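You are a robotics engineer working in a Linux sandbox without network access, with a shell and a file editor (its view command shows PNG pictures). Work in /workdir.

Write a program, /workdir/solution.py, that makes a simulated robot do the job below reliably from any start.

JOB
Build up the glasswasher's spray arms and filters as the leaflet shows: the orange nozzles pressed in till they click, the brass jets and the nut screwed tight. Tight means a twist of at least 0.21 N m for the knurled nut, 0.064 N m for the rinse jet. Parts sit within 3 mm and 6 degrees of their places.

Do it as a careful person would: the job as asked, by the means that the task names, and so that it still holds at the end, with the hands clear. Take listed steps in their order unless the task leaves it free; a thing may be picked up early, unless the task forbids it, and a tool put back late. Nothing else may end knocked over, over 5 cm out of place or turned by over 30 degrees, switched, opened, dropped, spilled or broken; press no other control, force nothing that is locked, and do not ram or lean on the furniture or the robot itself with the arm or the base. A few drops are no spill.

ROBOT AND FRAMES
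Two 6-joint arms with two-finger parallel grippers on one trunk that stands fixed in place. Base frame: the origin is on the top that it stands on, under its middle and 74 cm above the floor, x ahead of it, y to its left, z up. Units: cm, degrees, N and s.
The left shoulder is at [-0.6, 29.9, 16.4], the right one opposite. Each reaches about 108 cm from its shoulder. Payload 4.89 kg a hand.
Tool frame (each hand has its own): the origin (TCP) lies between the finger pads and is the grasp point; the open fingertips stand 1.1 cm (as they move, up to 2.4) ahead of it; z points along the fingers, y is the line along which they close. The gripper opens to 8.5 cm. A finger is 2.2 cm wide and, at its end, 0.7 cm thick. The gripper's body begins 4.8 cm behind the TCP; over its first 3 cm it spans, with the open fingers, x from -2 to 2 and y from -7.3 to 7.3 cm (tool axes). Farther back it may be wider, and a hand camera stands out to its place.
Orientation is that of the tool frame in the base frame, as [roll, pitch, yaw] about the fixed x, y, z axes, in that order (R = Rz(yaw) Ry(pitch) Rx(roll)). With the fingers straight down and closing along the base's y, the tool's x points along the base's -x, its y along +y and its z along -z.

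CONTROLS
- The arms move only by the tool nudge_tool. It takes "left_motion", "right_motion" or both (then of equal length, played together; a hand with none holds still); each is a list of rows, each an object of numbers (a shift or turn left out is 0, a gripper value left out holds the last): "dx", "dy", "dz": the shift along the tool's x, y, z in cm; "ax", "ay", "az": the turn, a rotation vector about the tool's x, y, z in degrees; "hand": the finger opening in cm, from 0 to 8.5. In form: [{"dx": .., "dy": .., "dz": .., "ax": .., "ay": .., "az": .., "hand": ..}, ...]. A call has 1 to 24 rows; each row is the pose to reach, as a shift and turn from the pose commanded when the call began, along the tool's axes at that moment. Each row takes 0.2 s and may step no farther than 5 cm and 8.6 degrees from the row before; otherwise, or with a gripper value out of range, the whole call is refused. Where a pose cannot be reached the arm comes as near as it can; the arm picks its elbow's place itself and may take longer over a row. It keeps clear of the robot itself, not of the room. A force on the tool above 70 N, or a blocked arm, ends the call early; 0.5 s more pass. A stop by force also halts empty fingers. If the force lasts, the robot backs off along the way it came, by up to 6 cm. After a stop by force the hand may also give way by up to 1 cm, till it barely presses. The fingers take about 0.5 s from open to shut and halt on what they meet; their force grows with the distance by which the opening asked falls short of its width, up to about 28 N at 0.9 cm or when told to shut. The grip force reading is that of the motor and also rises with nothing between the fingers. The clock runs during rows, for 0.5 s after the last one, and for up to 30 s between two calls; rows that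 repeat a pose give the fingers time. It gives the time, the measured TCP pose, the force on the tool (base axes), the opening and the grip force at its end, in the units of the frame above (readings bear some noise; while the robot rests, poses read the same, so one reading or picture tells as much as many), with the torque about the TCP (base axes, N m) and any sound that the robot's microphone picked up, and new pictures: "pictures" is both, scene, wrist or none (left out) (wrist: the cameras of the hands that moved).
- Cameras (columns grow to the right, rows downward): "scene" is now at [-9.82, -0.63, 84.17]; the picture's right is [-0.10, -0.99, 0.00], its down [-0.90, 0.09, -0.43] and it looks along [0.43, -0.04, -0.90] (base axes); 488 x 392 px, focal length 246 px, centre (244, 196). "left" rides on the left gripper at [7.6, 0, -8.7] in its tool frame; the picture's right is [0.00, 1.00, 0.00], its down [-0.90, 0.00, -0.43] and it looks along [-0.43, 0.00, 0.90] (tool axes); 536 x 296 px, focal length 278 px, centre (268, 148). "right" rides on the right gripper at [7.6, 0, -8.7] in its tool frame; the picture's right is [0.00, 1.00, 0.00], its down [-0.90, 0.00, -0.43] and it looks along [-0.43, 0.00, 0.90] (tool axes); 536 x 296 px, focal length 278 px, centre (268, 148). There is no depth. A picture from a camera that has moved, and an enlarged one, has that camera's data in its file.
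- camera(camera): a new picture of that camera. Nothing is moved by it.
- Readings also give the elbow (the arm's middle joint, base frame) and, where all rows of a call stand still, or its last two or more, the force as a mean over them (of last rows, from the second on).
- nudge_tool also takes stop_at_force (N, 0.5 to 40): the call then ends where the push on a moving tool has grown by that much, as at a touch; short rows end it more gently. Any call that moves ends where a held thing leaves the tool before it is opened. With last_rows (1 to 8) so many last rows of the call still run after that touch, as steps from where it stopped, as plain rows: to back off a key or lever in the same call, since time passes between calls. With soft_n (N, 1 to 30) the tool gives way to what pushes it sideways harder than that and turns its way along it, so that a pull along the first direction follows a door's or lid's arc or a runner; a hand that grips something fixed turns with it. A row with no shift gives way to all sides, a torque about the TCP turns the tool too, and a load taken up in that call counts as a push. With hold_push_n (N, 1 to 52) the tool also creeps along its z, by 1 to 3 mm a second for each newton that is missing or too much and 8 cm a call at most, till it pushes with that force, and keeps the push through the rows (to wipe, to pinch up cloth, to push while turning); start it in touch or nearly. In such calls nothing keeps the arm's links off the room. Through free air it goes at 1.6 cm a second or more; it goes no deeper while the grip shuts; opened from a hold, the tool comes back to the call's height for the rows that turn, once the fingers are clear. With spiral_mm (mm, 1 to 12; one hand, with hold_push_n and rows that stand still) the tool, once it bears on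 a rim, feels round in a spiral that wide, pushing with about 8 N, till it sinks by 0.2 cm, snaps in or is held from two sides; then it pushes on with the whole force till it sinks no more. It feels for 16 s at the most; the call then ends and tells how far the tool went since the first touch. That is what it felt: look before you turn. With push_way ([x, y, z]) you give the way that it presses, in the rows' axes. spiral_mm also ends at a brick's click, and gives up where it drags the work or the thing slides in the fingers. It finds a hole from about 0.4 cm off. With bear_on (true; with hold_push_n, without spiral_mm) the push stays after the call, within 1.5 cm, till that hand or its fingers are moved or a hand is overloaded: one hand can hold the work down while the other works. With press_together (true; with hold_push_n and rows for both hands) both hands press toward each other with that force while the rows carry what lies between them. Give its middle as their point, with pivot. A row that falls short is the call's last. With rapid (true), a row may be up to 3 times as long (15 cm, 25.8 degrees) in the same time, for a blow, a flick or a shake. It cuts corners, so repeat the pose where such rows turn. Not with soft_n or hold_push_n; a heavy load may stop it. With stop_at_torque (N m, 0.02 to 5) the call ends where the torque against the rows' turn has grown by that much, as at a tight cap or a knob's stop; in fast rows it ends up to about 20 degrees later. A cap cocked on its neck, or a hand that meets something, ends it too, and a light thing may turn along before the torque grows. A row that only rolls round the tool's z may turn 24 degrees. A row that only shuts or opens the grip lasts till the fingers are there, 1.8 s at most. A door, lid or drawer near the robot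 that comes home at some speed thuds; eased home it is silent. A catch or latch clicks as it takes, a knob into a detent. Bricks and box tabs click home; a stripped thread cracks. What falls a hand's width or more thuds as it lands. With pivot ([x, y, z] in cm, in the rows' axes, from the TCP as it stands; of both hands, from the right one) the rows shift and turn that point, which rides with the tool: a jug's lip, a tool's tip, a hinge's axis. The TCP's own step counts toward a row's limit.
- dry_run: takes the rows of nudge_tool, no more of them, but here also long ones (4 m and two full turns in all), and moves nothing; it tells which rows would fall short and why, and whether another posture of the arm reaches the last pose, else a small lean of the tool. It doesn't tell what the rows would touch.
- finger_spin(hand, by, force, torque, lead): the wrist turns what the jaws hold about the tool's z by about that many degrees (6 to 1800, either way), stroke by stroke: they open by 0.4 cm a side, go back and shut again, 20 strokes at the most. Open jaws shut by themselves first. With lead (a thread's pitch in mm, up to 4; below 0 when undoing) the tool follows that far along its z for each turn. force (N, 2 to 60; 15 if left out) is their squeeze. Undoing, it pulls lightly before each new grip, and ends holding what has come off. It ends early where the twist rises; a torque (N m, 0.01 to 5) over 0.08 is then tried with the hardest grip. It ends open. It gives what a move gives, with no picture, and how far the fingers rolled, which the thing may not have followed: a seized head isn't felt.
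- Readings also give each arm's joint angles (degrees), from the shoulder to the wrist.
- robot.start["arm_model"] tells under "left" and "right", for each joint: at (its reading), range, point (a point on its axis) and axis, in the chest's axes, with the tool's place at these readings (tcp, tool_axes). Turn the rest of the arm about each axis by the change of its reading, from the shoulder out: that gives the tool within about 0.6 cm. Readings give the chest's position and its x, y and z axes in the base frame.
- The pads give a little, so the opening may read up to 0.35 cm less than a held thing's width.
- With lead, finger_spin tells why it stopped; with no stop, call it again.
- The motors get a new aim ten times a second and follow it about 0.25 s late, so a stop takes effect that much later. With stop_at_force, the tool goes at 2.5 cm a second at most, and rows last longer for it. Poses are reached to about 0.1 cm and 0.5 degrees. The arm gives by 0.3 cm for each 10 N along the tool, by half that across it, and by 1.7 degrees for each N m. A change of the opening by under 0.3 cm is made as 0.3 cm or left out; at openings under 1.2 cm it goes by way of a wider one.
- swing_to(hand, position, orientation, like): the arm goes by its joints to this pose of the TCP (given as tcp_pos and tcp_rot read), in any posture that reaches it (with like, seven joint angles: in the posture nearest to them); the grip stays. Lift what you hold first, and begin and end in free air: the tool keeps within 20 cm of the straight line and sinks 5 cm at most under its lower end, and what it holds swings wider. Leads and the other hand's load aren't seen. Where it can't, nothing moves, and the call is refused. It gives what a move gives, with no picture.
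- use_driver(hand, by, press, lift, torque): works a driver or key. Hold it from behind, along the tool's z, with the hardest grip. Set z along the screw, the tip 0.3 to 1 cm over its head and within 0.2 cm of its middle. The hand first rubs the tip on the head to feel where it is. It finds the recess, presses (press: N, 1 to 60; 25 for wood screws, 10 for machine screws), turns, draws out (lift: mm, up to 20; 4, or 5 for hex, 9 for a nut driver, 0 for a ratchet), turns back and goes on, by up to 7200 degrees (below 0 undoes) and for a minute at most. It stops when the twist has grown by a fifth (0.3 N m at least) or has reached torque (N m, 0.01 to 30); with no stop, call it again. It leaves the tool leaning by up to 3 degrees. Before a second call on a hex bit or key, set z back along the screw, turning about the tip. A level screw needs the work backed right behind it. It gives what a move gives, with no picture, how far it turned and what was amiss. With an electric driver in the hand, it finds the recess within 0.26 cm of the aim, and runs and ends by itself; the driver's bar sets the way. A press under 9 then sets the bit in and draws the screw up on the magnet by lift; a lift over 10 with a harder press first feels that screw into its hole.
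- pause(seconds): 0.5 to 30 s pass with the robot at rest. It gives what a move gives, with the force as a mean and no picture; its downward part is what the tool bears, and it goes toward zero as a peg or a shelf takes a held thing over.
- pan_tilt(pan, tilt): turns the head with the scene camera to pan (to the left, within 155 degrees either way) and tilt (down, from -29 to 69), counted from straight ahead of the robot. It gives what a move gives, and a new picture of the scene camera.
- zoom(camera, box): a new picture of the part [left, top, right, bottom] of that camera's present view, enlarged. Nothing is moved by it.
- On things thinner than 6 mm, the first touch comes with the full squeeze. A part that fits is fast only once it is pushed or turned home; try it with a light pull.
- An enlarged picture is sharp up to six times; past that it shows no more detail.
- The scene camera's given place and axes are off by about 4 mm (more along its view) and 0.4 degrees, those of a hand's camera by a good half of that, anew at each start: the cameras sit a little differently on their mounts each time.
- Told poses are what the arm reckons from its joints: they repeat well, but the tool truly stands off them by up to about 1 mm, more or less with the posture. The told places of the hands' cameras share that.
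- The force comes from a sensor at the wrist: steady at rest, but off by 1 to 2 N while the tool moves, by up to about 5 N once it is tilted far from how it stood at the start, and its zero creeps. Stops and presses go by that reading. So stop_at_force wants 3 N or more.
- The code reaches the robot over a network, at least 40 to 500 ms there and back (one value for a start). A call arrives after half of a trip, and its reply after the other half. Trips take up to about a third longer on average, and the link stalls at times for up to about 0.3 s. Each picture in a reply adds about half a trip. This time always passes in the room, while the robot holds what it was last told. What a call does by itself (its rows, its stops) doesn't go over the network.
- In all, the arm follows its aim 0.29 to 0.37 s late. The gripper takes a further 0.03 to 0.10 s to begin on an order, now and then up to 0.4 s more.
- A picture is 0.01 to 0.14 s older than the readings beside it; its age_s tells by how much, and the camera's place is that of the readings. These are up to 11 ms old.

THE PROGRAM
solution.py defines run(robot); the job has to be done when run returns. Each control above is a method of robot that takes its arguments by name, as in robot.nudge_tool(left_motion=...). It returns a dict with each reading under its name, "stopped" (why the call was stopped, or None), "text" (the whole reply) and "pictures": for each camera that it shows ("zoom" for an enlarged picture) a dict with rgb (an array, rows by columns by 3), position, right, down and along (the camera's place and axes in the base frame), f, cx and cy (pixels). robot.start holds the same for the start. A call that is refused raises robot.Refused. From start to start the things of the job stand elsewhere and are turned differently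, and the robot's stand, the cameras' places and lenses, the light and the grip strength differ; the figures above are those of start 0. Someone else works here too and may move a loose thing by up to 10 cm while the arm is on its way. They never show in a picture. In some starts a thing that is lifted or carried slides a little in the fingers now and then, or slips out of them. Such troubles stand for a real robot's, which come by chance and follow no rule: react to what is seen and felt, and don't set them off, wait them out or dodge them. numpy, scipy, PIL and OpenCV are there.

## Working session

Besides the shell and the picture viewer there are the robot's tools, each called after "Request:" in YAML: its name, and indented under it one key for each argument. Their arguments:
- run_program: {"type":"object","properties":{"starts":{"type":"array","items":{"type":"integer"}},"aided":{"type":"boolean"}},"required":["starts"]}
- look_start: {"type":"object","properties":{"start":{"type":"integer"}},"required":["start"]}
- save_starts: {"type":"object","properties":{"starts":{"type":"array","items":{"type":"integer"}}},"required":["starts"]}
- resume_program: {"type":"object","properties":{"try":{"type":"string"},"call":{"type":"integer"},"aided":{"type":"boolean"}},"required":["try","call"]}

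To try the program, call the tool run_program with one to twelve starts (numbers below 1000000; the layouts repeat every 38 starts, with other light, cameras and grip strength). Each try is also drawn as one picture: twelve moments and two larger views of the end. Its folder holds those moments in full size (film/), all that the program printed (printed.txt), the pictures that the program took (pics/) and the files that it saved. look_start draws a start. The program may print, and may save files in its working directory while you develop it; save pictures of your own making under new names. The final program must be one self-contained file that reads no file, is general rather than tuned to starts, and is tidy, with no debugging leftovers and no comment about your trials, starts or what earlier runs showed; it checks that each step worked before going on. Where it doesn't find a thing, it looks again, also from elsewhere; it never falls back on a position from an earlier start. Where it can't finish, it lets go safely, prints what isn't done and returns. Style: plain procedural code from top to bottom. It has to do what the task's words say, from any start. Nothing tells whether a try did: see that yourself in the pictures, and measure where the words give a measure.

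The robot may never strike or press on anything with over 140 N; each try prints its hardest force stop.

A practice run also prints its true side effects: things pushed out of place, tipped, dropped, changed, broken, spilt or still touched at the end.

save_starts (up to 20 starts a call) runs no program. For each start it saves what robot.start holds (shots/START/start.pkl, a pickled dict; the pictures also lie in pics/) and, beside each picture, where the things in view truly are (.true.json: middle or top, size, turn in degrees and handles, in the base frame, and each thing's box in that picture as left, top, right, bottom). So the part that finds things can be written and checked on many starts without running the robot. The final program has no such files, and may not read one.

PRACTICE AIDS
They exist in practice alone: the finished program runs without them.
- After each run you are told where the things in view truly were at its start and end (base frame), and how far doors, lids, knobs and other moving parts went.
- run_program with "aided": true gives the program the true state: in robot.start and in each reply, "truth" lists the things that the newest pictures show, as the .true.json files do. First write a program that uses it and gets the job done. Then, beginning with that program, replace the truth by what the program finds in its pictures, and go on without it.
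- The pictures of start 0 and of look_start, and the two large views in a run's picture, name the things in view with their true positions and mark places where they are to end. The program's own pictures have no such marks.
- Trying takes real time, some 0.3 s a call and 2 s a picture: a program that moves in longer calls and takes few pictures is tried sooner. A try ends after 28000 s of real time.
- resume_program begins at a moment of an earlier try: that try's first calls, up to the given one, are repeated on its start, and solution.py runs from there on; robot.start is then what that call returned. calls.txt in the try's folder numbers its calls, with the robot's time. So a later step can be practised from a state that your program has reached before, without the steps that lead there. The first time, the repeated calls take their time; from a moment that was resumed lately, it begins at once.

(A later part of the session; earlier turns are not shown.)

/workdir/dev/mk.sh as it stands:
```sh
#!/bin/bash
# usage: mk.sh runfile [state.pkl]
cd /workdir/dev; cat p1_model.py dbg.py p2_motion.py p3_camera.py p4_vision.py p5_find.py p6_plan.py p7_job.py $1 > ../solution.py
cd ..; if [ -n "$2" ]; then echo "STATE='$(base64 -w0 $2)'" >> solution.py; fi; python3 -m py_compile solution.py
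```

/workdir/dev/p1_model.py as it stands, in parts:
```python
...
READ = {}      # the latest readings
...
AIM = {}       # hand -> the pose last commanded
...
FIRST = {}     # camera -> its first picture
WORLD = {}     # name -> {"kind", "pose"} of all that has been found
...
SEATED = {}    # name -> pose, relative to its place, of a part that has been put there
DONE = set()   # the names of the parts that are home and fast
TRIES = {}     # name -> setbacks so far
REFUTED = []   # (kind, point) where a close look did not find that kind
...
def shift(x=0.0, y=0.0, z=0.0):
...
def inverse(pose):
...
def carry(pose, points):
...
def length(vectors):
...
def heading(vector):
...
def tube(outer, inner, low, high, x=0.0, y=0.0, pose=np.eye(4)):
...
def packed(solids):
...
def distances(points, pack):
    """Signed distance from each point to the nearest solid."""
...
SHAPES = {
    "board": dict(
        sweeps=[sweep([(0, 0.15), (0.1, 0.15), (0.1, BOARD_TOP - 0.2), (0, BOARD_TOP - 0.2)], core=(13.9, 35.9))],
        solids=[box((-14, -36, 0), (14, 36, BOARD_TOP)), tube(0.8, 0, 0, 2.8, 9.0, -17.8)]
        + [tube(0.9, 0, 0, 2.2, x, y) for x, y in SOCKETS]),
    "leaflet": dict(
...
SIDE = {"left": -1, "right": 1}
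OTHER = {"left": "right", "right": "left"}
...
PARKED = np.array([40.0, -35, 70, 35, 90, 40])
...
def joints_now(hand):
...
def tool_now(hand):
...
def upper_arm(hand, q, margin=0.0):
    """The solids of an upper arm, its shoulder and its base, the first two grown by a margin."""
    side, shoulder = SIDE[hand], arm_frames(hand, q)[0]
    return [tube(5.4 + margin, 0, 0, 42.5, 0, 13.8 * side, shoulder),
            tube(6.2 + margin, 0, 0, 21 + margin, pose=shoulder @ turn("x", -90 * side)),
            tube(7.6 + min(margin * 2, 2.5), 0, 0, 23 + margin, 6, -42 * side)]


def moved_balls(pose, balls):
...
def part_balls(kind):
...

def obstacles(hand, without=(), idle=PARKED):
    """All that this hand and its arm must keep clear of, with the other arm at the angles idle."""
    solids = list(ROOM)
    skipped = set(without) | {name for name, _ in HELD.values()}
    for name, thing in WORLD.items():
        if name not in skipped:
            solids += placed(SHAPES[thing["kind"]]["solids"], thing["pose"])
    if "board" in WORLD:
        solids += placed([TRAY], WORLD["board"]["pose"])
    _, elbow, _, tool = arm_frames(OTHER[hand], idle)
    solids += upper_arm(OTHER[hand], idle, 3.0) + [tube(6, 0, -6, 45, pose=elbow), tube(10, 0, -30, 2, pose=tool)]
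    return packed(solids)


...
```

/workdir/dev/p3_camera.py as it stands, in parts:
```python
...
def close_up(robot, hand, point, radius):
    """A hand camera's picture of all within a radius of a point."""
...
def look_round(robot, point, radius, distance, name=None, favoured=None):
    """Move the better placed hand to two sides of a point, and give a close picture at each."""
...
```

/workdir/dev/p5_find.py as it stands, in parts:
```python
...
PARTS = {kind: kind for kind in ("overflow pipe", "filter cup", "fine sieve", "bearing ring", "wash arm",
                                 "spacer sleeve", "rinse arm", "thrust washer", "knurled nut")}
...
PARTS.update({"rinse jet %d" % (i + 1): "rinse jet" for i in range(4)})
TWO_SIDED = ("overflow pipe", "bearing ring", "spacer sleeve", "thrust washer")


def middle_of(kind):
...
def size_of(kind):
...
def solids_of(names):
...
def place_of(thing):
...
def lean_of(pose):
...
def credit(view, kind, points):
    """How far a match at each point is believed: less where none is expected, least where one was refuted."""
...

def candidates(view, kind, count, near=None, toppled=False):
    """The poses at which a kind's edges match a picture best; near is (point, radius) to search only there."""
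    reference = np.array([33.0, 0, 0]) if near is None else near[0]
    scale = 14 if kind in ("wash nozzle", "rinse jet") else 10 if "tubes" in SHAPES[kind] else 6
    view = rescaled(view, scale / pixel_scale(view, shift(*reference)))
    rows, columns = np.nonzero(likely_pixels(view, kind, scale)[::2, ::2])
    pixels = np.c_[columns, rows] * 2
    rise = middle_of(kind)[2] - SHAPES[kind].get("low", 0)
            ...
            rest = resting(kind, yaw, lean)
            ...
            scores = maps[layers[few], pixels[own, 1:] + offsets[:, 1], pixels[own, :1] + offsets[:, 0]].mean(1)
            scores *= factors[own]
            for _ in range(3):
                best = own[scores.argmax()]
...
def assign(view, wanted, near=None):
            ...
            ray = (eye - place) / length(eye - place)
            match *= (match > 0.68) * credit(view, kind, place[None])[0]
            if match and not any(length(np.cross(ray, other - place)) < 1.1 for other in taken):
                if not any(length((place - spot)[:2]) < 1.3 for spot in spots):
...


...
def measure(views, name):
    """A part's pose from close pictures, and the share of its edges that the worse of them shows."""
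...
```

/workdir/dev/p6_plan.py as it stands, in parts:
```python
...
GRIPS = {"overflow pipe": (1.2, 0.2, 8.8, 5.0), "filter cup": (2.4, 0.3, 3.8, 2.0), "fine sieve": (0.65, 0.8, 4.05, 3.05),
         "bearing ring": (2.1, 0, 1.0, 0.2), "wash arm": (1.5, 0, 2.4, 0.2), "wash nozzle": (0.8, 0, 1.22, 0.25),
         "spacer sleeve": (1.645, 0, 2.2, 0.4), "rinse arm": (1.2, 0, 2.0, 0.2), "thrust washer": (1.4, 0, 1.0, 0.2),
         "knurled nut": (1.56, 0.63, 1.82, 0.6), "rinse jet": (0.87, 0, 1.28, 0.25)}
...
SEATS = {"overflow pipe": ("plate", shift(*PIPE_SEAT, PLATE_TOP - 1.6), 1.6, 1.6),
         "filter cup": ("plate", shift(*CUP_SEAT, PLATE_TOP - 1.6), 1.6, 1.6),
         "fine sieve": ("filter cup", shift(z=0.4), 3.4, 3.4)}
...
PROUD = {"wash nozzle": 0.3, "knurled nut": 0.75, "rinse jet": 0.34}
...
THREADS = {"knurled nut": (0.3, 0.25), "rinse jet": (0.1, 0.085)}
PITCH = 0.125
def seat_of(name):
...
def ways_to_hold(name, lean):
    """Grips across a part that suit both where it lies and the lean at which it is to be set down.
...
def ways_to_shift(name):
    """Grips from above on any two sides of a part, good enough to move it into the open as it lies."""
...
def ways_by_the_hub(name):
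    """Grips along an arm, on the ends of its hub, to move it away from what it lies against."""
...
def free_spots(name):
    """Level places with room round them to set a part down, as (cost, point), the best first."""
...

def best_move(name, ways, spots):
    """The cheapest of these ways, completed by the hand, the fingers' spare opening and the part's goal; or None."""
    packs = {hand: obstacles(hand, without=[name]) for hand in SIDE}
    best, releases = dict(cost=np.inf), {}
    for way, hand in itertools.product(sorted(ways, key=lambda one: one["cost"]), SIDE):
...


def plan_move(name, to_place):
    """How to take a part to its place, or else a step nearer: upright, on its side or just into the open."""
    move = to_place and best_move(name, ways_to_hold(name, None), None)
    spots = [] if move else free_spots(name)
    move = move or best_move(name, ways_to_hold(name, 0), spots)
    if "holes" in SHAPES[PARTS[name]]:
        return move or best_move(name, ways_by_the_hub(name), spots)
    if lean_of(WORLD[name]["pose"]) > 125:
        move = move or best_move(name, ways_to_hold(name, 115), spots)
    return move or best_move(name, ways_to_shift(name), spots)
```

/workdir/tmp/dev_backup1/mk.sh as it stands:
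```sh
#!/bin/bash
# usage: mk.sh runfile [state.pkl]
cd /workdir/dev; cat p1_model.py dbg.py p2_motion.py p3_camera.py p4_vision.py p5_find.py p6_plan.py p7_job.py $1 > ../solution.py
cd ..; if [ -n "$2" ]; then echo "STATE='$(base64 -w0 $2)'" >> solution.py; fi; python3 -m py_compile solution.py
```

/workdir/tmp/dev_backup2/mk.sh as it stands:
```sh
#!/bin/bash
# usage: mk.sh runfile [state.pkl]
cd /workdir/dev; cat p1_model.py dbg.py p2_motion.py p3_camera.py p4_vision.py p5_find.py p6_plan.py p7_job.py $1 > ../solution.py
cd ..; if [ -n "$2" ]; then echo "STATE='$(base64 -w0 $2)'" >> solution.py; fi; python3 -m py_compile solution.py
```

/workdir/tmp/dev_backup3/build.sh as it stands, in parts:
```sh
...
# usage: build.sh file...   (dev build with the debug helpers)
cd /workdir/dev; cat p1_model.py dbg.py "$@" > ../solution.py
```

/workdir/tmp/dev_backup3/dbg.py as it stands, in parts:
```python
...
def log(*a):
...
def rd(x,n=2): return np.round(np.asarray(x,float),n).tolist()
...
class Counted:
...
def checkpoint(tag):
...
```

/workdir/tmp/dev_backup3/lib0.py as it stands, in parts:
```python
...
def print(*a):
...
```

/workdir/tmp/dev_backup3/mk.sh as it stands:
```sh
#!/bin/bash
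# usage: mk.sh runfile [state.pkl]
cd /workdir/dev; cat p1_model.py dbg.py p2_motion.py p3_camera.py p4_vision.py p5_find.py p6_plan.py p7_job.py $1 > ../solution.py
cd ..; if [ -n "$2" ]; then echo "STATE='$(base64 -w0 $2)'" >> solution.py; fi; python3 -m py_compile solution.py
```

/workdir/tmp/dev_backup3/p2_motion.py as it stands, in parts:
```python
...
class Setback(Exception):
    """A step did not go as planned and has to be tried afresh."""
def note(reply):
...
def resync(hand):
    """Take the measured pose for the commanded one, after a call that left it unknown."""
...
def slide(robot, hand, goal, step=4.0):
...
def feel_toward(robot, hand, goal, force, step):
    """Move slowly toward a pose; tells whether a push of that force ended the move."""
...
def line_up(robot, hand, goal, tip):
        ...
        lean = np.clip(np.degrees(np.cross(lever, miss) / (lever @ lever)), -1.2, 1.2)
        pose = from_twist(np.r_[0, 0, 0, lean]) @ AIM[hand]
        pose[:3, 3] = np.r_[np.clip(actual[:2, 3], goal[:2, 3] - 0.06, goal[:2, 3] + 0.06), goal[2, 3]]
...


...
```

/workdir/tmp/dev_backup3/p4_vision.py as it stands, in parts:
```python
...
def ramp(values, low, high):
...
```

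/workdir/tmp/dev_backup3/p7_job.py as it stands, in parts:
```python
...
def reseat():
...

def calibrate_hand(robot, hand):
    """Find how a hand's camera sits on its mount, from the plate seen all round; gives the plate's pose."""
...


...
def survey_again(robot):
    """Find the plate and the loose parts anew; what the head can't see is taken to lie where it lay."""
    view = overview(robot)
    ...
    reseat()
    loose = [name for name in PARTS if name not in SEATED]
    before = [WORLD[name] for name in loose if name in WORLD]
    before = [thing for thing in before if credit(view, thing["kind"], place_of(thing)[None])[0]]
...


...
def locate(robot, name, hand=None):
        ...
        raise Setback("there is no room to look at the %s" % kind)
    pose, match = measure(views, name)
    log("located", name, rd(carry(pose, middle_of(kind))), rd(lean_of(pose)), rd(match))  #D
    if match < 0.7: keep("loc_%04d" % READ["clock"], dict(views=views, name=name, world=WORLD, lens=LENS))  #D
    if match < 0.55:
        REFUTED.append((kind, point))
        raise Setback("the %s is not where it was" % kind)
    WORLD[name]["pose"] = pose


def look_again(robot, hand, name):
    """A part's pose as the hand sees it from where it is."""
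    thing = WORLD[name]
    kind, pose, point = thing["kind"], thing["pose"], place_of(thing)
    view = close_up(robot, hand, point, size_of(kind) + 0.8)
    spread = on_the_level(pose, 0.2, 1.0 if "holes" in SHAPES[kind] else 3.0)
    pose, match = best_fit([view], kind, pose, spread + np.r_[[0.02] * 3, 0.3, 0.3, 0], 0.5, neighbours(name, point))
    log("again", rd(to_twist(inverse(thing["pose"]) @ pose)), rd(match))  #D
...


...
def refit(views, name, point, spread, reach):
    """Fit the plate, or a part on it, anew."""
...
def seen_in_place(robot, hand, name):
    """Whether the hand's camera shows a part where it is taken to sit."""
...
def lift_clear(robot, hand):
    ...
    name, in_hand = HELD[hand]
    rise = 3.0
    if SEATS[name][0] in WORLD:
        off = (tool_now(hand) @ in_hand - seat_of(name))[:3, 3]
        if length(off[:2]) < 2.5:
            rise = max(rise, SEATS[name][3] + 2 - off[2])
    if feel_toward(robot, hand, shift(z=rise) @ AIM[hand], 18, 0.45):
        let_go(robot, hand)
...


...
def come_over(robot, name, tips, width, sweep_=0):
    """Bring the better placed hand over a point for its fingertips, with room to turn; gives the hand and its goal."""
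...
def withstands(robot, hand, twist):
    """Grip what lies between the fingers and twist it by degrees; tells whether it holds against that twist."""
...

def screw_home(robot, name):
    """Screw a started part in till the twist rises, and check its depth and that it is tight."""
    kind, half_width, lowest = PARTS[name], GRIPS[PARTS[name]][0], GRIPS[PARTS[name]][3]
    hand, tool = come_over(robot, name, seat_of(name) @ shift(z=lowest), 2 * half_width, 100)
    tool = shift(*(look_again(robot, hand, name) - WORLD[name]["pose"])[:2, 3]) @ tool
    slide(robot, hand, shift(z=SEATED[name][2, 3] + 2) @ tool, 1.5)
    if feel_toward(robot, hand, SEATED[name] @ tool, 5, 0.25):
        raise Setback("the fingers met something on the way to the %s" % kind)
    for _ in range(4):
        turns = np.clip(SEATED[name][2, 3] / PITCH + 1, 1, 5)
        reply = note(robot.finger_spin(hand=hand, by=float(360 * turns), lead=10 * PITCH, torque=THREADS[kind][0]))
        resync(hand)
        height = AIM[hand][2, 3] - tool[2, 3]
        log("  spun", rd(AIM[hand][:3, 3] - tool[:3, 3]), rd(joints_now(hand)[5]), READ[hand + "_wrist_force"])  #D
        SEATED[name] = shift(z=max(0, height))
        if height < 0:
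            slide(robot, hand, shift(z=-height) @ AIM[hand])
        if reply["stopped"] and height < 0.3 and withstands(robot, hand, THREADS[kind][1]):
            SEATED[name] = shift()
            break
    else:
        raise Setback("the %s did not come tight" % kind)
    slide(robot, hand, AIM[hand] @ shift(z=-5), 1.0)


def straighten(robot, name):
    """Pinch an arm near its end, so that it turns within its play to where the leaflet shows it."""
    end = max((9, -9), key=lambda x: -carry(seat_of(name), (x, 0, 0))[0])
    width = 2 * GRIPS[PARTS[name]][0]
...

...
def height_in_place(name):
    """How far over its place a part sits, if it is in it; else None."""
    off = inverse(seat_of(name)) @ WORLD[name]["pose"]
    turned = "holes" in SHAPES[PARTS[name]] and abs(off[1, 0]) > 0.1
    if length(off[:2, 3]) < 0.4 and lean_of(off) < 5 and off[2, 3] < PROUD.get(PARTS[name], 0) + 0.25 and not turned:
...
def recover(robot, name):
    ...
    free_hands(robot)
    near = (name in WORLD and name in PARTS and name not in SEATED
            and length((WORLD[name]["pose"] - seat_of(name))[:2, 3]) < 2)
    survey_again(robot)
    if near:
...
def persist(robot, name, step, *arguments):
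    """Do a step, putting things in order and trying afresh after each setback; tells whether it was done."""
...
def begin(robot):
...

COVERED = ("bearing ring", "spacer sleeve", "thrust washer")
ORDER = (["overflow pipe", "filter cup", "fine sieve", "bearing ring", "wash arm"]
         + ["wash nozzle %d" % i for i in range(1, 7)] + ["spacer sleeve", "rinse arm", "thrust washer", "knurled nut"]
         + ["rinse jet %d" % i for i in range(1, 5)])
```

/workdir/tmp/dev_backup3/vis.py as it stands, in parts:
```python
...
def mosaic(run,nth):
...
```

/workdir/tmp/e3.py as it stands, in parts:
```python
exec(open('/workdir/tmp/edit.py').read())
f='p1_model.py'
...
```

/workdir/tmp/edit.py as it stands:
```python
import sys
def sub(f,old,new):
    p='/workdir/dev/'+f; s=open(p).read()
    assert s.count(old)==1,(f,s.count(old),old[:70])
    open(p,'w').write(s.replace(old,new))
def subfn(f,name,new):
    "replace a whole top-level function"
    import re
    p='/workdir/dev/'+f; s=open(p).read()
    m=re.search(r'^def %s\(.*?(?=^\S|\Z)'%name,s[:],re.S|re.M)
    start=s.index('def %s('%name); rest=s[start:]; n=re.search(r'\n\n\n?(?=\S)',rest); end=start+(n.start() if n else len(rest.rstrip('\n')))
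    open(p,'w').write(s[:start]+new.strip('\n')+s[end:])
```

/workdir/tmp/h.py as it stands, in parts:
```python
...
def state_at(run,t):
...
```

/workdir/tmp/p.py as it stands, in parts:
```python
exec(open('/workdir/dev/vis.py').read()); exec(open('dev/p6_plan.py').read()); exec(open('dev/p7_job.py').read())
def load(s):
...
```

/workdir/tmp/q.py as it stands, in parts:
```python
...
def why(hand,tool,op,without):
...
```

```bash
cd /workdir; python3 - <<'EOF'
exec(open('/workdir/tmp/edit.py').read())
sub('p1_model.py','def obstacles(hand, without=(), idle=PARKED):','def obstacles(hand, without=(), idle=PARKED, margin=3.0):')
sub('p1_model.py','upper_arm(OTHER[hand], idle, 3.0) + [tube(6, 0, -6, 45, pose=elbow), tube(10, 0, -30, 2, pose=tool)]','upper_arm(OTHER[hand], idle, margin)\n    solids += [tube(6, 0, -6, 45, pose=elbow), tube(10, 0, -30, 2, pose=tool)]')
sub('p1_model.py','tube(7.6 + min(margin * 2, 2.5), 0, 0, 23 + margin, 6, -42 * side)]','tube(7.6 + 0.85 * margin, 0, 0, 23 + margin, 6, -42 * side)]')
sub('p1_model.py','the first two grown by a margin','grown by a margin')
f='p6_plan.py'
sub(f,'''def best_move(name, ways, spots):
    """The cheapest of these ways, completed by the hand, the fingers' spare opening and the part's goal; or None."""
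    packs = {hand: obstacles(hand, without=[name]) for hand in SIDE}
''','''def best_move(name, ways, spots, packs):
    """The cheapest of these ways, completed by the hand, the fingers' spare opening and the part's goal; or None."""
''')
subfn(f,'plan_move','''
def plan_move(name, to_place):
    """How to take a part to its place, or else a step nearer: upright, on its side or just into the open."""
    choices = [ways_to_hold(name, None)] * to_place + [ways_to_hold(name, 0)]
    if "holes" in SHAPES[PARTS[name]]:
        choices.append(ways_by_the_hub(name))
    else:
        choices += [ways_to_hold(name, 115)] * int(lean_of(WORLD[name]["pose"]) > 125) + [ways_to_shift(name)]
    choices, spots = [list(ways) for ways in choices], free_spots(name)
    for margin in (3.0, 1.5, 0.3):
        packs = {hand: obstacles(hand, without=[name], margin=margin) for hand in SIDE}
        for step, ways in enumerate(choices):
            move = best_move(name, ways, None if to_place and step == 0 else spots, packs)
            if move:
                return move
    return None
''')
EOF
cat > tmp/q2.py <<'EOF'
import sys; sys.argv=sys.argv[:1]; __name__='x'
exec(open('tmp/q.py').read())
from collections import Counter
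for s,target in ((7,'wash nozzle 6'),(11,'rinse jet 4')):
    load(s)
    for n in ORDER:
        if n==target: break
        WORLD[n]['pose']=seat_of(n)
    print(s,n,rd(place_of(WORLD[n])),rd(WORLD[n]['pose'][:3,2]),rd(carry(inverse(WORLD['board']['pose']),place_of(WORLD[n]))))
    t0=time.time(); m=plan_move(n,True); print(m and (m['hand'],m['cost'],rd(180-lean_of(m['pose']@m['grip']))),time.time()-t0)
    C=Counter()
    for way in ways_to_shift(n):
        for hand in SIDE:
            w=why(hand,way['pose']@way['grip'],way['width']+.6,n)
            C[hand,w if w=='reach' else 'ok' if w[0]>.03 else w[1:3]]+=1
    print(C.most_common(9))
EOF
python3 tmp/q2.py; grep -E "located wash nozzle|PLAN wash nozzle" runs/030_start7/log.txt | tail -8
```

```text
7 wash nozzle 6 [15.53, 2.97, 1.16] [-0.53, 0.75, -0.4] [-14.98, 7.08, 1.18]
None 2.1434485912323
[(('right', ('board', 'hand')), 301), (('left', ('board', 'hand')), 295), (('left', ('rinse jet 1', 'hand')), 62), (('right', ('rinse jet 1', 'hand')), 62), (('left', ('room5', 'hand')), 48), (('right', ('room5', 'hand')), 48), (('left', 'reach'), 24), (('right', 'reach'), 18), (('left', ('room4', 'hand')), 3)]
11 rinse jet 4 [12.97, -33.28, 0.95] [-0.0, 0.0, -1.0] [-17.74, -34.21, 0.96]
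('right', np.float64(8.259999726629257), 50.0) 4.4441187381744385
[(('right', 'reach'), 288), (('left', ('oarm', 'hand')), 276), (('left', 'reach'), 12)]
[1244] located wash nozzle 5 [31.28, -29.97, 1.99] 90.0 0.87
[1244] PLAN wash nozzle 5 right [31.5, -30.0, 2.09] lean 0.0 slant 30.0 60.0 spare 1.2 cost 4.08
[1297] located wash nozzle 5 [31.45, -30.0, 2.34] 0.0 0.93
[1297] PLAN wash nozzle 5 left final lean 0.0 slant 0.0 0.0 spare 1.2 cost 1.08
[1364] located wash nozzle 6 [30.01, -36.97, 1.99] 90.0 0.9
[1364] PLAN wash nozzle 6 left [24.0, -37.5, 2.09] lean 0.0 slant 30.0 60.0 spare 1.2 cost 4.2
[1407] located wash nozzle 6 [23.95, -37.48, 2.34] 0.0 0.92
[1407] PLAN wash nozzle 6 left final lean 0.0 slant 0.0 0.0 spare 1.2 cost 1.21
```

```bash
cd /workdir; python3 - <<'EOF'
exec(open('/workdir/tmp/edit.py').read())
f='p5_find.py'
sub(f,'''def candidates(view, kind, count''','''def steadiness(kind, pose):
    """Less than one for a ring on its rim: it hardly stays so, and many shadows look like it."""
    return 0.78 if kind in RINGS and abs(lean_of(pose) - 90) < 30 else 1.0


def elbow_room(kind, pose):
    """Less than one for a loose part that would reach into the plate or what is built on it."""
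    balls = moved_balls(pose, part_balls(kind))
    return 1 - 0.5 * ramp(-distances(balls[:, :3], packed(solids_of(["plate", *SEATED]))).min(), 0.2, 0.6)


def candidates(view, kind, count''')
sub(f,'''TWO_SIDED = ("overflow pipe", "bearing ring", "spacer sleeve", "thrust washer")
''','''TWO_SIDED = ("overflow pipe", "bearing ring", "spacer sleeve", "thrust washer")
RINGS = ("bearing ring", "spacer sleeve", "thrust washer", "knurled nut")
''')
sub(f,'''            scores *= factors[own]
''','''            scores *= factors[own] * steadiness(kind, pose)
''')
sub(f,'''            match *= (match > 0.68) * credit(view, kind, place[None])[0]
''','''            match *= elbow_room(kind, pose)
            match *= (match > 0.68) * credit(view, kind, place[None])[0] * steadiness(kind, pose)
''')
f='p7_job.py'
sub(f,'''    loose = [name for name in PARTS if name not in SEATED]
    before''','''    loose = [name for name in PARTS if name not in SEATED and not WORLD.get(name, {}).pop("measured", False)]
    before''')
sub(f,'''"""Find the plate and the loose parts anew; what the head can't see is taken to lie where it lay."""''','''"""Find the plate and the loose parts anew, but for one just measured; hidden ones are taken to have stayed."""''')
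sub(f,'''    pose, match = measure(views, name)
''','''    pose, match = measure(views, name)
    if length((pose - seat_of(name))[:2, 3]) > 0.5 if SEATS[name][0] in WORLD else True:
        match *= elbow_room(kind, pose)
''')
sub(f,'''    if match < 0.55:
        REFUTED.append((kind, point))
        raise Setback("the %s is not where it was" % kind)
    WORLD[name]["pose"] = pose
''','''    WORLD[name]["measured"] = match > 0.7
    if match < 0.6:
        REFUTED.append((kind, point))
        raise Setback("the %s is not where it was" % kind)
    WORLD[name]["pose"] = pose
''')
sub(f,'''    kind, pose, point = thing["kind"], thing["pose"], place_of(thing)
    view = close_up(robot, hand, point, size_of(kind) + 0.8)
''','''    kind, pose, point = thing["kind"], thing["pose"], place_of(thing)
    thing["measured"] = False
    view = close_up(robot, hand, point, size_of(kind) + 0.8)
''')
subfn(f,'screw_home','''
def screw_home(robot, name):
    """Screw a started part in till the twist rises, and check its depth and that it is tight."""
    kind, half_width, lowest = PARTS[name], GRIPS[PARTS[name]][0], GRIPS[PARTS[name]][3]
    hand, tool = come_over(robot, name, seat_of(name) @ shift(z=lowest), 2 * half_width, 100)
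    tool = shift(*(look_again(robot, hand, name) - WORLD[name]["pose"])[:2, 3]) @ tool
    height = SEATED[name][2, 3]
    slide(robot, hand, shift(z=height + 2) @ tool, 1.5)
    if feel_toward(robot, hand, shift(z=height) @ tool, 5, 0.25):
        raise Setback("the fingers met something on the way to the %s" % kind)
    down = height == 0
    for _ in range(7):
        if down and withstands(robot, hand, THREADS[kind][1]):
            SEATED[name] = shift()
            return slide(robot, hand, AIM[hand] @ shift(z=-5), 1.0)
        turns = np.clip(height / PITCH + 1, 1, 5)
        reply = note(robot.finger_spin(hand=hand, by=float(360 * turns), lead=10 * PITCH, torque=THREADS[kind][0]))
        resync(hand)
        height = AIM[hand][2, 3] - tool[2, 3]
        log("  spun", rd(AIM[hand][:3, 3] - tool[:3, 3]), rd(joints_now(hand)[5]), READ[hand + "_wrist_force"])  #D
        SEATED[name], down = shift(z=max(0, height)), reply["stopped"] and height < 0.6 * PROUD[kind]
        if height < 0:
            slide(robot, hand, shift(z=-height) @ AIM[hand])
    raise Setback("the %s did not come tight" % kind)
''')
sub(f,'max((9, -9), key','max((8.15, -8.15), key')
subfn(f,'review','''
def arms_askew(robot):
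    """Measure the plate and both arms anew; gives the arms that stand turned from their places."""
    point = carry(WORLD["plate"]["pose"], (0, 0, 8))
    views = list(look_round(robot, point, 14, 28))
    refit(views, "plate", point, [0.4, 0.4, 0, 0, 0, 0.5], 1.0)
    reseat()
    for arm in ARMS:
        refit(views, arm, point, [0.15, 0.15, 0.05, 0.5, 0.5, 1.5], 0.6)
    reseat()
    log("arms", [rd(heading(SEATED[arm][:3, 0])) for arm in ARMS])  #D
    return [arm for arm in ARMS if abs(heading(SEATED[arm][:3, 0])) > 1.0]


def review(robot):
    """Look over the finished work: set the arms straight, and note which parts are not seen in their places."""
    for _ in range(3):
        askew = arms_askew(robot)
        if not askew:
            break
        for arm in askew:
            straighten(robot, arm)
        if "rinse arm" in askew:
            screw_home(robot, "knurled nut")
    unseen = [name for name in PARTS if name not in COVERED]
    for view in look_round(robot, carry(WORLD["plate"]["pose"], (0, 0, 8)), 14, 28):
        unseen = [name for name in unseen if not seen_in_place(robot, view["camera"], name)]
    for name in unseen:
        views = look_round(robot, place_of(WORLD[name]), 3, 22, name)
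        if not any(seen_in_place(robot, view["camera"], name) for view in views):
            del SEATED[name]
            DONE.remove(name)
''')
sub(f,'''COVERED = (''','''ARMS = ("wash arm", "rinse arm")
COVERED = (''')
EOF
cat > dev/p8_run.py <<'EOF'


def run(robot):
    robot = Counted(robot)  #D
    begin(robot)
    going, checked = persist(robot, "plate", first_survey), False
    checkpoint("survey")  #D
    for _ in range(3):
        for name in ORDER:
            going = going and (name in DONE or persist(robot, name, fit_part, name))
        checked = going = going and persist(robot, "review", review)
        if not going or len(DONE) == len(ORDER):
            break
    persist(robot, "plate", finish)
    missing = [name for name in ORDER if name not in DONE] + ["the last check"] * (not checked)
    print("Not done: " + ", ".join(missing) if missing else "All parts are in their places.")
    log("END", missing, TRIES)  #D
EOF
sed -i 's/from_twist(np.r_\[0, 0, 0, lean\])/from_twist(np.r_[0, 0, 0, lean])/' dev/p2_motion.py
dev/mk.sh p8_run.py && python3 tmp/n.py 2>&1 | awk '{k=$1" "$2; c[k]++; if($2=="MISSED")print} END{for(k in c)print k,c[k]}'
```

```text
space other 8
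knurl TRUE 17
space TRUE 14
knurl false 77
space false 41
knurl other 37
```

```bash
cd /workdir; python3 - <<'EOF'
exec(open('/workdir/tmp/edit.py').read())
f='p7_job.py'
sub(f,'''    if length((pose - seat_of(name))[:2, 3]) > 0.5 if SEATS[name][0] in WORLD else True:
''','''    if not over_its_place(name, pose, 0.5):
''')
sub(f,'''def calibrate_hand(''','''def over_its_place(name, pose, within):
    return SEATS[name][0] in ("plate", *SEATED) and length((pose - seat_of(name))[:2, 3]) < within


def calibrate_hand(''')
sub(f,'''    rise = 3.0
    if SEATS[name][0] in WORLD:
        off = (tool_now(hand) @ in_hand - seat_of(name))[:3, 3]
        if length(off[:2]) < 2.5:
            rise = max(rise, SEATS[name][3] + 2 - off[2])
''','''    pose, rise = tool_now(hand) @ in_hand, 3.0
    if over_its_place(name, pose, 2.5):
        rise = max(rise, SEATS[name][3] + 2 - (pose - seat_of(name))[2, 3])
''')
sub(f,'''    near = (name in WORLD and name in PARTS and name not in SEATED
            and length((WORLD[name]["pose"] - seat_of(name))[:2, 3]) < 2)
''','''    near = name in WORLD and name in PARTS and name not in SEATED and over_its_place(name, WORLD[name]["pose"], 2)
''')
sub(f,'''    off = inverse(seat_of(name)) @ WORLD[name]["pose"]
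    turned''','''    off = inverse(seat_of(name)) @ WORLD[name]["pose"]
    turned''')
EOF
cat > tmp/s.py <<'EOF'
__name__='x'; exec(open('tmp/h.py').read())
def truth(s): return json.load(open(glob.glob('runs/0%s_start%d/truth.json'%('09' if s<10 else '10',s))[0]))
def log(*a): pass
for s,t,ns in eval(sys.argv[1]):
    run='030_start%d'%s; first=mosaic(run,0); T=truth(s)
    for n in ns:
        state_at(run,t); FIRST['scene']=first; REFUTED.clear(); TRIES['knurled nut']=1; TRIES['spacer sleeve']=1
        v=mosaic(run,n); ov=overview; overview=lambda r:v; t0=time.time(); survey_again(None); overview=ov
        bad=[]
        for nme in PARTS:
            if nme in SEATED: continue
            if nme not in WORLD: bad.append((nme,None)); continue
            d=min(length((np.array(x['centre'])-place_of(WORLD[nme]))[:2]) for x in T if x['name']==PARTS[nme])
            if d>.8: bad.append((nme,rd(place_of(WORLD[nme]),1),rd(WORLD[nme].get('match',0))))
        print(s,t,n,'%.0fs'%(time.time()-t0),bad,[(k,rd(WORLD[k].get('match',0))) for k in('knurled nut','spacer sleeve') if k in WORLD and k not in SEATED],flush=True)
EOF
for s in 0 3 7 11 16 18; do echo $s $(grep "survey plate" runs/030_start$s/log.txt | cut -d']' -f1 | tr -d '[' | head -14); done
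(python3 tmp/s.py "((18,1660,(2,3,4)),(0,1300,(2,)))" > tmp/1.txt 2>&1 & python3 tmp/s.py "((7,1650,(1,2,3)),(3,1100,(3,)),(11,500,(1,)),(16,700,(1,)))" > tmp/2.txt 2>&1; wait); cat tmp/1.txt tmp/2.txt
```

```text
0 1226 1273 1324 1850 1880 2828
3 569 716 1074 1127 1177 1226 1276 2677 2715 2752 2790 2828 2866 2904
7 436 1655 1678 1704 1726 1754 1784 2046 2065 2757 2782 2808 2833 2858
11 298 357 1962 2743 2771 2799 2827 2852 2878 2906 2933 2960 2987 3014
16 665 1631 2299 2412
18 265 1659 1686 1717 1744 1775 1840 1874 1909 1940 1970 2007
18 1660 2 3s [] [('knurled nut', 0.88)]
18 1660 3 2s [] [('knurled nut', 0.88)]
18 1660 4 3s [] [('knurled nut', 0.88)]
0 1300 2 8s [('wash nozzle 5', [24.0, 25.7, 2.0], 0.91), ('rinse jet 1', [10.6, -14.3, 1.0], 0.93)] [('knurled nut', 0.73), ('spacer sleeve', 0.89)]
7 1650 1 3s [('knurled nut', [44.2, 2.2, 2.4], 0.9), ('rinse jet 2', [15.4, -11.3, 1.0], 0.95)] [('knurled nut', 0.9)]
7 1650 2 3s [('knurled nut', [44.2, 2.3, 2.4], 0.92), ('rinse jet 2', [15.4, -11.3, 1.0], 0.94), ('rinse jet 3', [29.9, 16.5, 2.1], 0.95)] [('knurled nut', 0.92)]
7 1650 3 3s [('knurled nut', [44.2, 2.3, 2.4], 0.9), ('rinse jet 1', [29.9, 16.4, 2.1], 0.96), ('rinse jet 4', [15.4, -11.3, 1.0], 0.94)] [('knurled nut', 0.9)]
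3 1100 3 8s [] [('knurled nut', 0.98), ('spacer sleeve', 0.89)]
11 500 1 8s [] [('knurled nut', 0.98), ('spacer sleeve', 0.9)]
16 700 1 7s [] [('knurled nut', 0.94), ('spacer sleeve', 0.89)]
```

```bash
cd /workdir; grep -E "located knurled|SETBACK" runs/030_start7/log.txt | head -12 | cut -c1-140; dev/mk.sh p8_run.py
```

```text
[410] SETBACK wash nozzle 1 the left arm fell short
[1645] located knurled nut [43.55, 1.54, 2.03] 99.32 0.41
[1645] SETBACK knurled nut the knurled nut is not where it was
[1669] located knurled nut [31.32, -2.91, 5.44] 45.8 0.44
[1669] SETBACK knurled nut the knurled nut is not where it was
[1694] located knurled nut [47.02, -1.63, 1.81] 103.07 0.41
[1694] SETBACK knurled nut the knurled nut is not where it was
[1718] located knurled nut [31.88, -5.34, 6.28] 84.7 0.52
[1718] SETBACK knurled nut the knurled nut is not where it was
[1742] located knurled nut [28.26, 6.39, 6.41] 101.49 0.49
[1742] SETBACK knurled nut the knurled nut is not where it was
[1774] located knurled nut [28.0, 4.55, 6.43] 106.85 0.53
```

Request:
run_program:
  starts: [1,2,4,5,6,8,9,10]
  aided: true

```text
start 1: the program ran to its end; ended at 2955 s after 1084 calls; force stops 0; side effects: none; picture: runs/033_start1/film.png
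truly, at the start (base frame, cm): sump plate middle [33.3, 1.0, 8.9], turned -90.0 degrees; filter cup middle [47.6, -35.5, 1.9], turned -63.0 degrees; overflow pipe middle [39.5, -16.8, 5.7], turned -90.0 degrees; wash arm middle [30.5, 21.5, 2.4], turned 0.0 degrees; spacer sleeve middle [37.1, -26.1, 2.3], turned 146.0 degrees; rinse arm middle [30.8, 27.7, 2.2], turned -169.0 degrees; thrust washer middle [29.8, -31.8, 1.7], turned -124.0 degrees; knurled nut middle [9.8, -6.0, 1.0], turned 169.0 degrees; spray arm leaflet middle [56.4, 1.0, 13.3], turned -90.0 degrees; blue parts board middle [30.5, 1.0, 1.4], turned -90.0 degrees
truly, at the end (base frame, cm): sump plate middle [33.2, 1.0, 8.9], turned -90.0 degrees; filter cup middle [28.1, 10.6, 4.9], turned -37.0 degrees; fine sieve middle [28.1, 10.6, 5.5], turned 133.0 degrees; overflow pipe middle [26.6, -10.5, 7.5], turned -96.0 degrees; bearing ring middle [33.2, 1.1, 7.1], turned -78.0 degrees; wash arm middle [33.3, 1.0, 8.8], turned -90.0 degrees; spacer sleeve middle [33.3, 1.0, 11.1], turned 161.0 degrees; rinse arm middle [33.2, 1.0, 13.2], turned 179.0 degrees; thrust washer middle [33.2, 1.0, 14.6], turned -110.0 degrees; knurled nut middle [33.2, 1.0, 16.1], turned 33.0 degrees; wash nozzle middle [33.3, -6.6, 9.5], turned -92.0 degrees; wash nozzle middle [33.3, -3.5, 9.5], turned -118.0 degrees; wash nozzle middle [33.3, 5.5, 9.5], turned -162.0 degrees; wash nozzle middle [33.3, 8.6, 9.5], turned -72.0 degrees; wash nozzle middle [33.3, 11.7, 9.4], turned -48.0 degrees; rinse jet middle [27.4, 1.1, 14.0], turned -161.0 degrees
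rinse jet 2: the fingers met something on the way to the rinse jet
rinse jet 2: the fingers met something on the way to the rinse jet
All parts are in their places.

start 2: the program ran to its end; ended at 2180 s after 842 calls; force stops 0; side effects: none; picture: runs/033_start2/film.png
truly, at the start (base frame, cm): sump plate middle [33.3, 1.0, 8.9], turned -90.0 degrees; filter cup middle [49.2, -24.9, 1.9], turned 166.0 degrees; fine sieve middle [33.7, -24.7, 3.3], turned -117.0 degrees; overflow pipe middle [42.7, -17.9, 5.7], turned -88.0 degrees; wash arm middle [30.5, 21.5, 2.4], turned 0.0 degrees; spacer sleeve middle [45.9, -33.7, 1.7], turned -96.0 degrees; rinse arm middle [33.7, 29.0, 2.2], turned -4.0 degrees; thrust washer middle [43.2, -41.5, 0.5], turned -90.0 degrees; knurled nut middle [16.6, -13.7, 2.2], turned -15.0 degrees; spray arm leaflet middle [56.4, 1.0, 13.3], turned -90.0 degrees; blue parts board middle [30.5, 1.0, 1.4], turned -90.0 degrees
truly, at the end (base frame, cm): sump plate middle [33.2, 1.1, 8.9], turned -90.0 degrees; filter cup middle [28.1, 10.6, 4.9], turned 151.0 degrees; fine sieve middle [28.1, 10.7, 5.5], turned -57.0 degrees; overflow pipe middle [26.6, -10.5, 7.5], turned -74.0 degrees; bearing ring middle [33.3, 1.1, 7.1], turned -109.0 degrees; wash arm middle [33.2, 1.1, 8.8], turned -90.0 degrees; spacer sleeve middle [33.2, 1.1, 11.1], turned -60.0 degrees; rinse arm middle [33.2, 1.1, 13.2], turned 0.0 degrees; thrust washer middle [33.2, 1.1, 14.6], turned -30.0 degrees; knurled nut middle [33.2, 1.1, 16.1], turned -29.0 degrees; wash nozzle middle [33.2, -3.4, 9.5], turned 139.0 degrees; wash nozzle middle [33.2, -9.6, 9.4], turned -103.0 degrees; wash nozzle middle [33.2, -6.5, 9.5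], turned 124.0 degrees; wash nozzle middle [33.2, 11.8, 9.4], turned 27.0 degrees; wash nozzle middle [33.2, 8.7, 9.4], turned -132.0 degrees; wash nozzle middle [33.2, 5.6, 9.5], turned 69.0 degrees
All parts are in their places.

start 4: the program ran to its end; ended at 2745 s after 934 calls; force stops 0; side effects: none; picture: runs/033_start4/film.png
truly, at the start (base frame, cm): sump plate middle [33.3, 1.0, 8.9], turned -90.0 degrees; filter cup middle [33.2, -37.8, 1.9], turned -32.0 degrees; fine sieve middle [36.7, -28.3, 3.3], turned 38.0 degrees; overflow pipe middle [42.5, -17.6, 5.7], turned -123.0 degrees; bearing ring middle [49.7, -38.9, 0.5], turned -27.0 degrees; wash arm middle [29.2, 19.7, 2.4], turned 177.0 degrees; spacer sleeve middle [46.8, -30.1, 1.1], turned 69.0 degrees; rinse arm middle [33.9, 26.2, 2.2], turned 177.0 degrees; spray arm leaflet middle [56.0, 1.5, 13.3], turned -91.0 degrees; blue parts board middle [30.5, 1.0, 1.4], turned -90.0 degrees
truly, at the end (base frame, cm): sump plate middle [33.3, 1.1, 8.9], turned -90.0 degrees; filter cup middle [28.1, 10.5, 4.9], turned -2.0 degrees; fine sieve middle [28.2, 10.5, 5.5], turned 99.0 degrees; overflow pipe middle [26.6, -10.4, 7.5], turned -109.0 degrees; bearing ring middle [33.3, 1.1, 7.1], turned -27.0 degrees; wash arm middle [33.2, 1.1, 8.8], turned 90.0 degrees; spacer sleeve middle [33.2, 1.1, 11.1], turned 116.0 degrees; rinse arm middle [33.3, 1.1, 13.2], turned 180.0 degrees; thrust washer middle [33.2, 1.1, 14.6], turned -166.0 degrees; knurled nut middle [33.3, 1.1, 16.1], turned -81.0 degrees; wash nozzle middle [33.3, 8.7, 9.5], turned -124.0 degrees; wash nozzle middle [33.2, -6.5, 9.4], turned -20.0 degrees; wash nozzle middle [33.3, 11.7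, 9.4], turned -64.0 degrees; wash nozzle middle [33.2, -3.4, 9.4], turned -71.0 degrees; wash nozzle middle [33.3, 5.6, 9.5], turned -37.0 degrees; rinse jet middle [27.5, 1.1, 14.0], turned -100.0 degrees
All parts are in their places.

start 5: the program ran to its end; ended at 2779 s after 1053 calls; force stops 0; side effects: none; picture: runs/033_start5/film.png
truly, at the start (base frame, cm): sump plate middle [33.3, 1.0, 8.9], turned -90.0 degrees; filter cup middle [33.4, -37.2, 2.5], turned 8.0 degrees; fine sieve middle [44.4, -33.5, 3.3], turned 171.0 degrees; overflow pipe middle [39.5, -16.8, 5.7], turned -90.0 degrees; bearing ring middle [35.7, -22.4, 1.7], turned 61.0 degrees; wash arm middle [39.1, 33.9, 2.4], turned -179.0 degrees; spacer sleeve middle [24.8, -39.6, 1.1], turned -2.0 degrees; rinse arm middle [29.9, 21.4, 2.2], turned -9.0 degrees; knurled nut middle [9.7, -19.1, 1.0], turned -48.0 degrees; spray arm leaflet middle [56.1, 2.7, 13.3], turned -91.0 degrees; blue parts board middle [30.5, 1.0, 1.4], turned -90.0 degrees; tart middle [38.4, 43.3, 1.4], turned 15.0 degrees
truly, at the end (base frame, cm): sump plate middle [33.2, 1.1, 8.9], turned -90.0 degrees; filter cup middle [28.1, 10.6, 4.9], turned 85.0 degrees; fine sieve middle [28.0, 10.6, 5.5], turned -100.0 degrees; overflow pipe middle [26.6, -10.4, 7.5], turned -105.0 degrees; bearing ring middle [33.2, 1.1, 7.1], turned 92.0 degrees; wash arm middle [33.2, 1.1, 8.8], turned -90.0 degrees; spacer sleeve middle [33.2, 1.1, 11.1], turned 89.0 degrees; rinse arm middle [33.2, 1.1, 13.2], turned 0.0 degrees; thrust washer middle [33.2, 1.1, 14.6], turned 30.0 degrees; knurled nut middle [33.2, 1.1, 16.1], turned -59.0 degrees; wash nozzle middle [33.3, 11.8, 9.4],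 turned 81.0 degrees; wash nozzle middle [33.2, 5.6, 9.5], turned -21.0 degrees; wash nozzle middle [33.2, -3.4, 9.5], turned -78.0 degrees; wash nozzle middle [33.2, -6.5, 9.5], turned -56.0 degrees; wash nozzle middle [33.3, 8.7, 9.5], turned -92.0 degrees; rinse jet middle [22.7, 1.1, 14.0], turned -13.0 degrees
wash nozzle 5: the fingers missed the wash nozzle
rinse jet 4: the rinse jet is not where it was
rinse jet 4: the rinse jet is not where it was
All parts are in their places.

start 6: the program ran to its end; ended at 2794 s after 1038 calls; force stops 0; side effects: none; picture: runs/033_start6/film.png
truly, at the start (base frame, cm): sump plate middle [33.3, 6.0, 8.9], turned -90.0 degrees; filter cup middle [46.8, -26.7, 2.5], turned -115.0 degrees; overflow pipe middle [39.5, -11.8, 5.7], turned -90.0 degrees; bearing ring middle [33.5, -21.4, 1.7], turned 165.0 degrees; wash arm middle [30.5, 26.5, 2.4], turned 0.0 degrees; spacer sleeve middle [35.8, -35.9, 1.1], turned 167.0 degrees; rinse arm middle [29.6, 37.7, 2.2], turned -176.0 degrees; thrust washer middle [37.3, -30.6, 1.3], turned 37.0 degrees; knurled nut middle [10.2, -17.2, 1.0], turned -114.0 degrees; spray arm leaflet middle [56.4, 6.0, 13.3], turned -90.0 degrees; blue parts board middle [30.5, 6.0, 1.4], turned -90.0 degrees
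truly, at the end (base frame, cm): sump plate middle [33.2, 6.0, 8.9], turned -90.0 degrees; filter cup middle [28.1, 15.6, 4.9], turned -60.0 degrees; fine sieve middle [28.2, 15.6, 5.5], turned -119.0 degrees; overflow pipe middle [26.6, -5.5, 7.5], turned -90.0 degrees; bearing ring middle [33.3, 6.0, 7.1], turned -168.0 degrees; wash arm middle [33.2, 6.0, 8.8], turned -90.0 degrees; spacer sleeve middle [33.3, 6.0, 11.1], turned -164.0 degrees; rinse arm middle [33.2, 6.0, 13.2], turned 179.0 degrees; thrust washer middle [33.2, 6.1, 14.6], turned 103.0 degrees; knurled nut middle [33.2, 6.0, 16.1], turned -96.0 degrees; wash nozzle middle [33.3, 1.5, 9.5], turned -152.0 degrees; wash nozzle middle [33.3, -1.6, 9.5], turned -35.0 degrees; wash nozzle middle [33.2, 16.7, 9.4], turned 37.0 degrees; wash nozzle middle [33.3, -4.7, 9.4], turned 93.0 degrees; wash nozzle middle [33.2, 13.6, 9.4], turned -132.0 degrees; wash nozzle middle [33.2, 10.5, 9.5], turned -160.0 degrees
wash nozzle 1: the wash nozzle has moved
wash nozzle 2: the wash nozzle slipped from the fingers
wash nozzle 4: the wash nozzle has moved
wash nozzle 4: the wash nozzle has moved
wash nozzle 4: the wash nozzle has moved
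wash nozzle 5: the wash nozzle has moved
All parts are in their places.

start 8: the program ran to its end; ended at 2970 s after 1102 calls; force stops 0; side effects: none; picture: runs/033_start8/film.png
truly, at the start (base frame, cm): sump plate middle [33.3, 1.0, 8.9], turned -90.0 degrees; filter cup middle [49.2, -30.3, 1.9], turned 58.0 degrees; overflow pipe middle [37.4, -16.5, 5.7], turned -62.0 degrees; bearing ring middle [32.3, -18.5, 1.7], turned -90.0 degrees; wash arm middle [26.4, 21.1, 2.4], turned 1.0 degrees; spacer sleeve middle [33.1, -40.4, 1.1], turned -147.0 degrees; rinse arm middle [26.8, 31.3, 2.2], turned -169.0 degrees; thrust washer middle [41.7, -31.8, 1.7], turned -179.0 degrees; spray arm leaflet middle [56.2, 1.2, 13.3], turned -91.0 degrees; blue parts board middle [30.5, 1.0, 1.4], turned -90.0 degrees
truly, at the end (base frame, cm): sump plate middle [33.2, 1.1, 8.9], turned -90.0 degrees; filter cup middle [28.1, 10.7, 4.9], turned 117.0 degrees; fine sieve middle [28.1, 10.7, 5.5], turned 54.0 degrees; overflow pipe middle [26.6, -10.3, 7.5], turned -78.0 degrees; bearing ring middle [33.2, 1.1, 7.1], turned -76.0 degrees; wash arm middle [33.2, 1.1, 8.8], turned -91.0 degrees; spacer sleeve middle [33.2, 1.1, 11.1], turned -134.0 degrees; rinse arm middle [33.2, 1.1, 13.2], turned 178.0 degrees; thrust washer middle [33.2, 1.1, 14.6], turned -136.0 degrees; knurled nut middle [33.2, 1.1, 16.1], turned -145.0 degrees; wash nozzle middle [33.4, 8.7, 9.5], turned -68.0 degrees; wash nozzle middle [33.1, -3.4, 9.5], turned 66.0 degrees; wash nozzle middle [33.0, -9.6, 9.5], turned 13.0 degrees; wash nozzle middle [33.3, 5.6, 9.5], turned -90.0 degrees; wash nozzle middle [33.4, 11.8, 9.5], turned -169.0 degrees; wash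 nozzle middle [33.1, -6.5, 9.5], turned -117.0 degrees
rinse jet 4: the fingers met something on the way to the rinse jet
rinse jet 4: the fingers met something on the way to the rinse jet
rinse jet 4: the fingers met something on the way to the rinse jet
rinse jet 4: the fingers met something on the way to the rinse jet
rinse jet 4: the fingers met something on the way to the rinse jet
rinse jet 4: the fingers met something on the way to the rinse jet
rinse jet 4: the fingers met something on the way to the rinse jet
rinse jet 4: the fingers met something on the way to the rinse jet
rinse jet 4: the fingers met something on the way to the rinse jet
rinse jet 4: the fingers met something on the way to the rinse jet
rinse jet 4: the fingers met something on the way to the rinse jet
rinse jet 4: the fingers met something on the way to the rinse jet
Not done: rinse jet 4, the last check

start 9: the program ran to its end; ended at 2632 s after 947 calls; force stops 0; side effects: none; picture: runs/033_start9/film.png
truly, at the start (base frame, cm): sump plate middle [33.3, 1.0, 8.9], turned -90.0 degrees; filter cup middle [41.8, -37.4, 1.9], turned 172.0 degrees; fine sieve middle [39.5, -22.5, 3.3], turned -90.0 degrees; overflow pipe middle [42.9, -17.8, 5.7], turned -88.0 degrees; wash arm middle [27.1, 22.7, 2.4], turned 179.0 degrees; spacer sleeve middle [32.7, -40.4, 1.1], turned 66.0 degrees; rinse arm middle [30.6, 34.9, 2.2], turned -179.0 degrees; thrust washer middle [39.6, -28.4, 1.7], turned 49.0 degrees; knurled nut middle [21.6, -25.4, 2.2], turned -5.0 degrees; spray arm leaflet middle [56.4, 1.0, 13.3], turned -90.0 degrees; blue parts board middle [30.5, 1.0, 1.4], turned -90.0 degrees
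truly, at the end (base frame, cm): sump plate middle [33.2, 1.0, 8.9], turned -90.0 degrees; filter cup middle [28.0, 10.5, 4.9], turned -112.0 degrees; fine sieve middle [28.1, 10.5, 5.5], turned -45.0 degrees; overflow pipe middle [26.6, -10.5, 7.5], turned -74.0 degrees; bearing ring middle [33.3, 1.0, 7.1], turned -79.0 degrees; wash arm middle [33.2, 1.0, 8.8], turned 90.0 degrees; spacer sleeve middle [33.2, 1.0, 11.1], turned 83.0 degrees; rinse arm middle [33.2, 1.0, 13.2], turned 180.0 degrees; thrust washer middle [33.2, 1.0, 14.6], turned 92.0 degrees; knurled nut middle [33.2, 1.0, 16.1], turned -55.0 degrees; wash nozzle middle [33.2, -6.6, 9.5], turned 26.0 degrees; wash nozzle middle [33.2, -3.5, 9.6], turned -56.0 degrees; wash nozzle middle [33.2, 8.6, 9.5], turned 36.0 degrees; wash nozzle middle [33.2, 11.7, 9.4], turned -23.0 degrees; wash nozzle middle [33.2, 5.5, 9.5], turned -48.0 degrees; rinse jet middle [27.4, 1.0, 14.0], turned 147.0 degrees
All parts are in their places.

start 10: the program ran to its end; ended at 2580 s after 1024 calls; force stops 0; side effects: none; picture: runs/033_start10/film.png
truly, at the start (base frame, cm): sump plate middle [33.3, 1.0, 8.9], turned -90.0 degrees; filter cup middle [33.4, -18.3, 3.1], turned -33.0 degrees; overflow pipe middle [43.4, -16.8, 5.7], turned 179.0 degrees; bearing ring middle [42.5, -44.4, 0.5], turned -151.0 degrees; wash arm middle [30.5, 21.5, 2.4], turned 0.0 degrees; spacer sleeve middle [35.5, -26.7, 2.3], turned 86.0 degrees; rinse arm middle [30.5, 29.0, 2.2], turned 0.0 degrees; thrust washer middle [56.9, -25.4, 0.5], turned -27.0 degrees; knurled nut middle [11.7, -20.7, 1.0], turned 35.0 degrees; spray arm leaflet middle [56.4, 1.0, 13.3], turned -88.0 degrees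; blue parts board middle [30.5, 1.0, 1.4], turned -90.0 degrees
truly, at the end (base frame, cm): sump plate middle [33.2, 1.0, 8.9], turned -90.0 degrees; filter cup middle [28.1, 10.5, 4.9], turned -3.0 degrees; fine sieve middle [28.1, 10.5, 5.5], turned -105.0 degrees; overflow pipe middle [26.6, -10.4, 7.5], turned 164.0 degrees; bearing ring middle [33.2, 1.0, 7.1], turned -137.0 degrees; wash arm middle [33.3, 1.0, 8.8], turned 90.0 degrees; spacer sleeve middle [33.2, 1.1, 11.1], turned 102.0 degrees; rinse arm middle [33.2, 1.0, 13.2], turned 0.0 degrees; thrust washer middle [33.2, 1.0, 14.6], turned -41.0 degrees; knurled nut middle [33.2, 1.0, 16.1], turned 3.0 degrees; wash nozzle middle [33.2, 8.6, 9.4], turned 33.0 degrees; wash nozzle middle [33.3, -3.5, 9.5], turned -41.0 degrees; wash nozzle middle [33.2, 11.7, 9.4], turned -42.0 degrees; wash nozzle middle [33.2, 5.5, 9.4], turned -106.0 degrees; wash nozzle middle [33.3, -6.6, 9.5], turned -19.0 degrees; rinse jet middle [22.7, 1.1, 14.0], turned 166.0 degrees
wash arm: the wash arm has moved
All parts are in their places.
```

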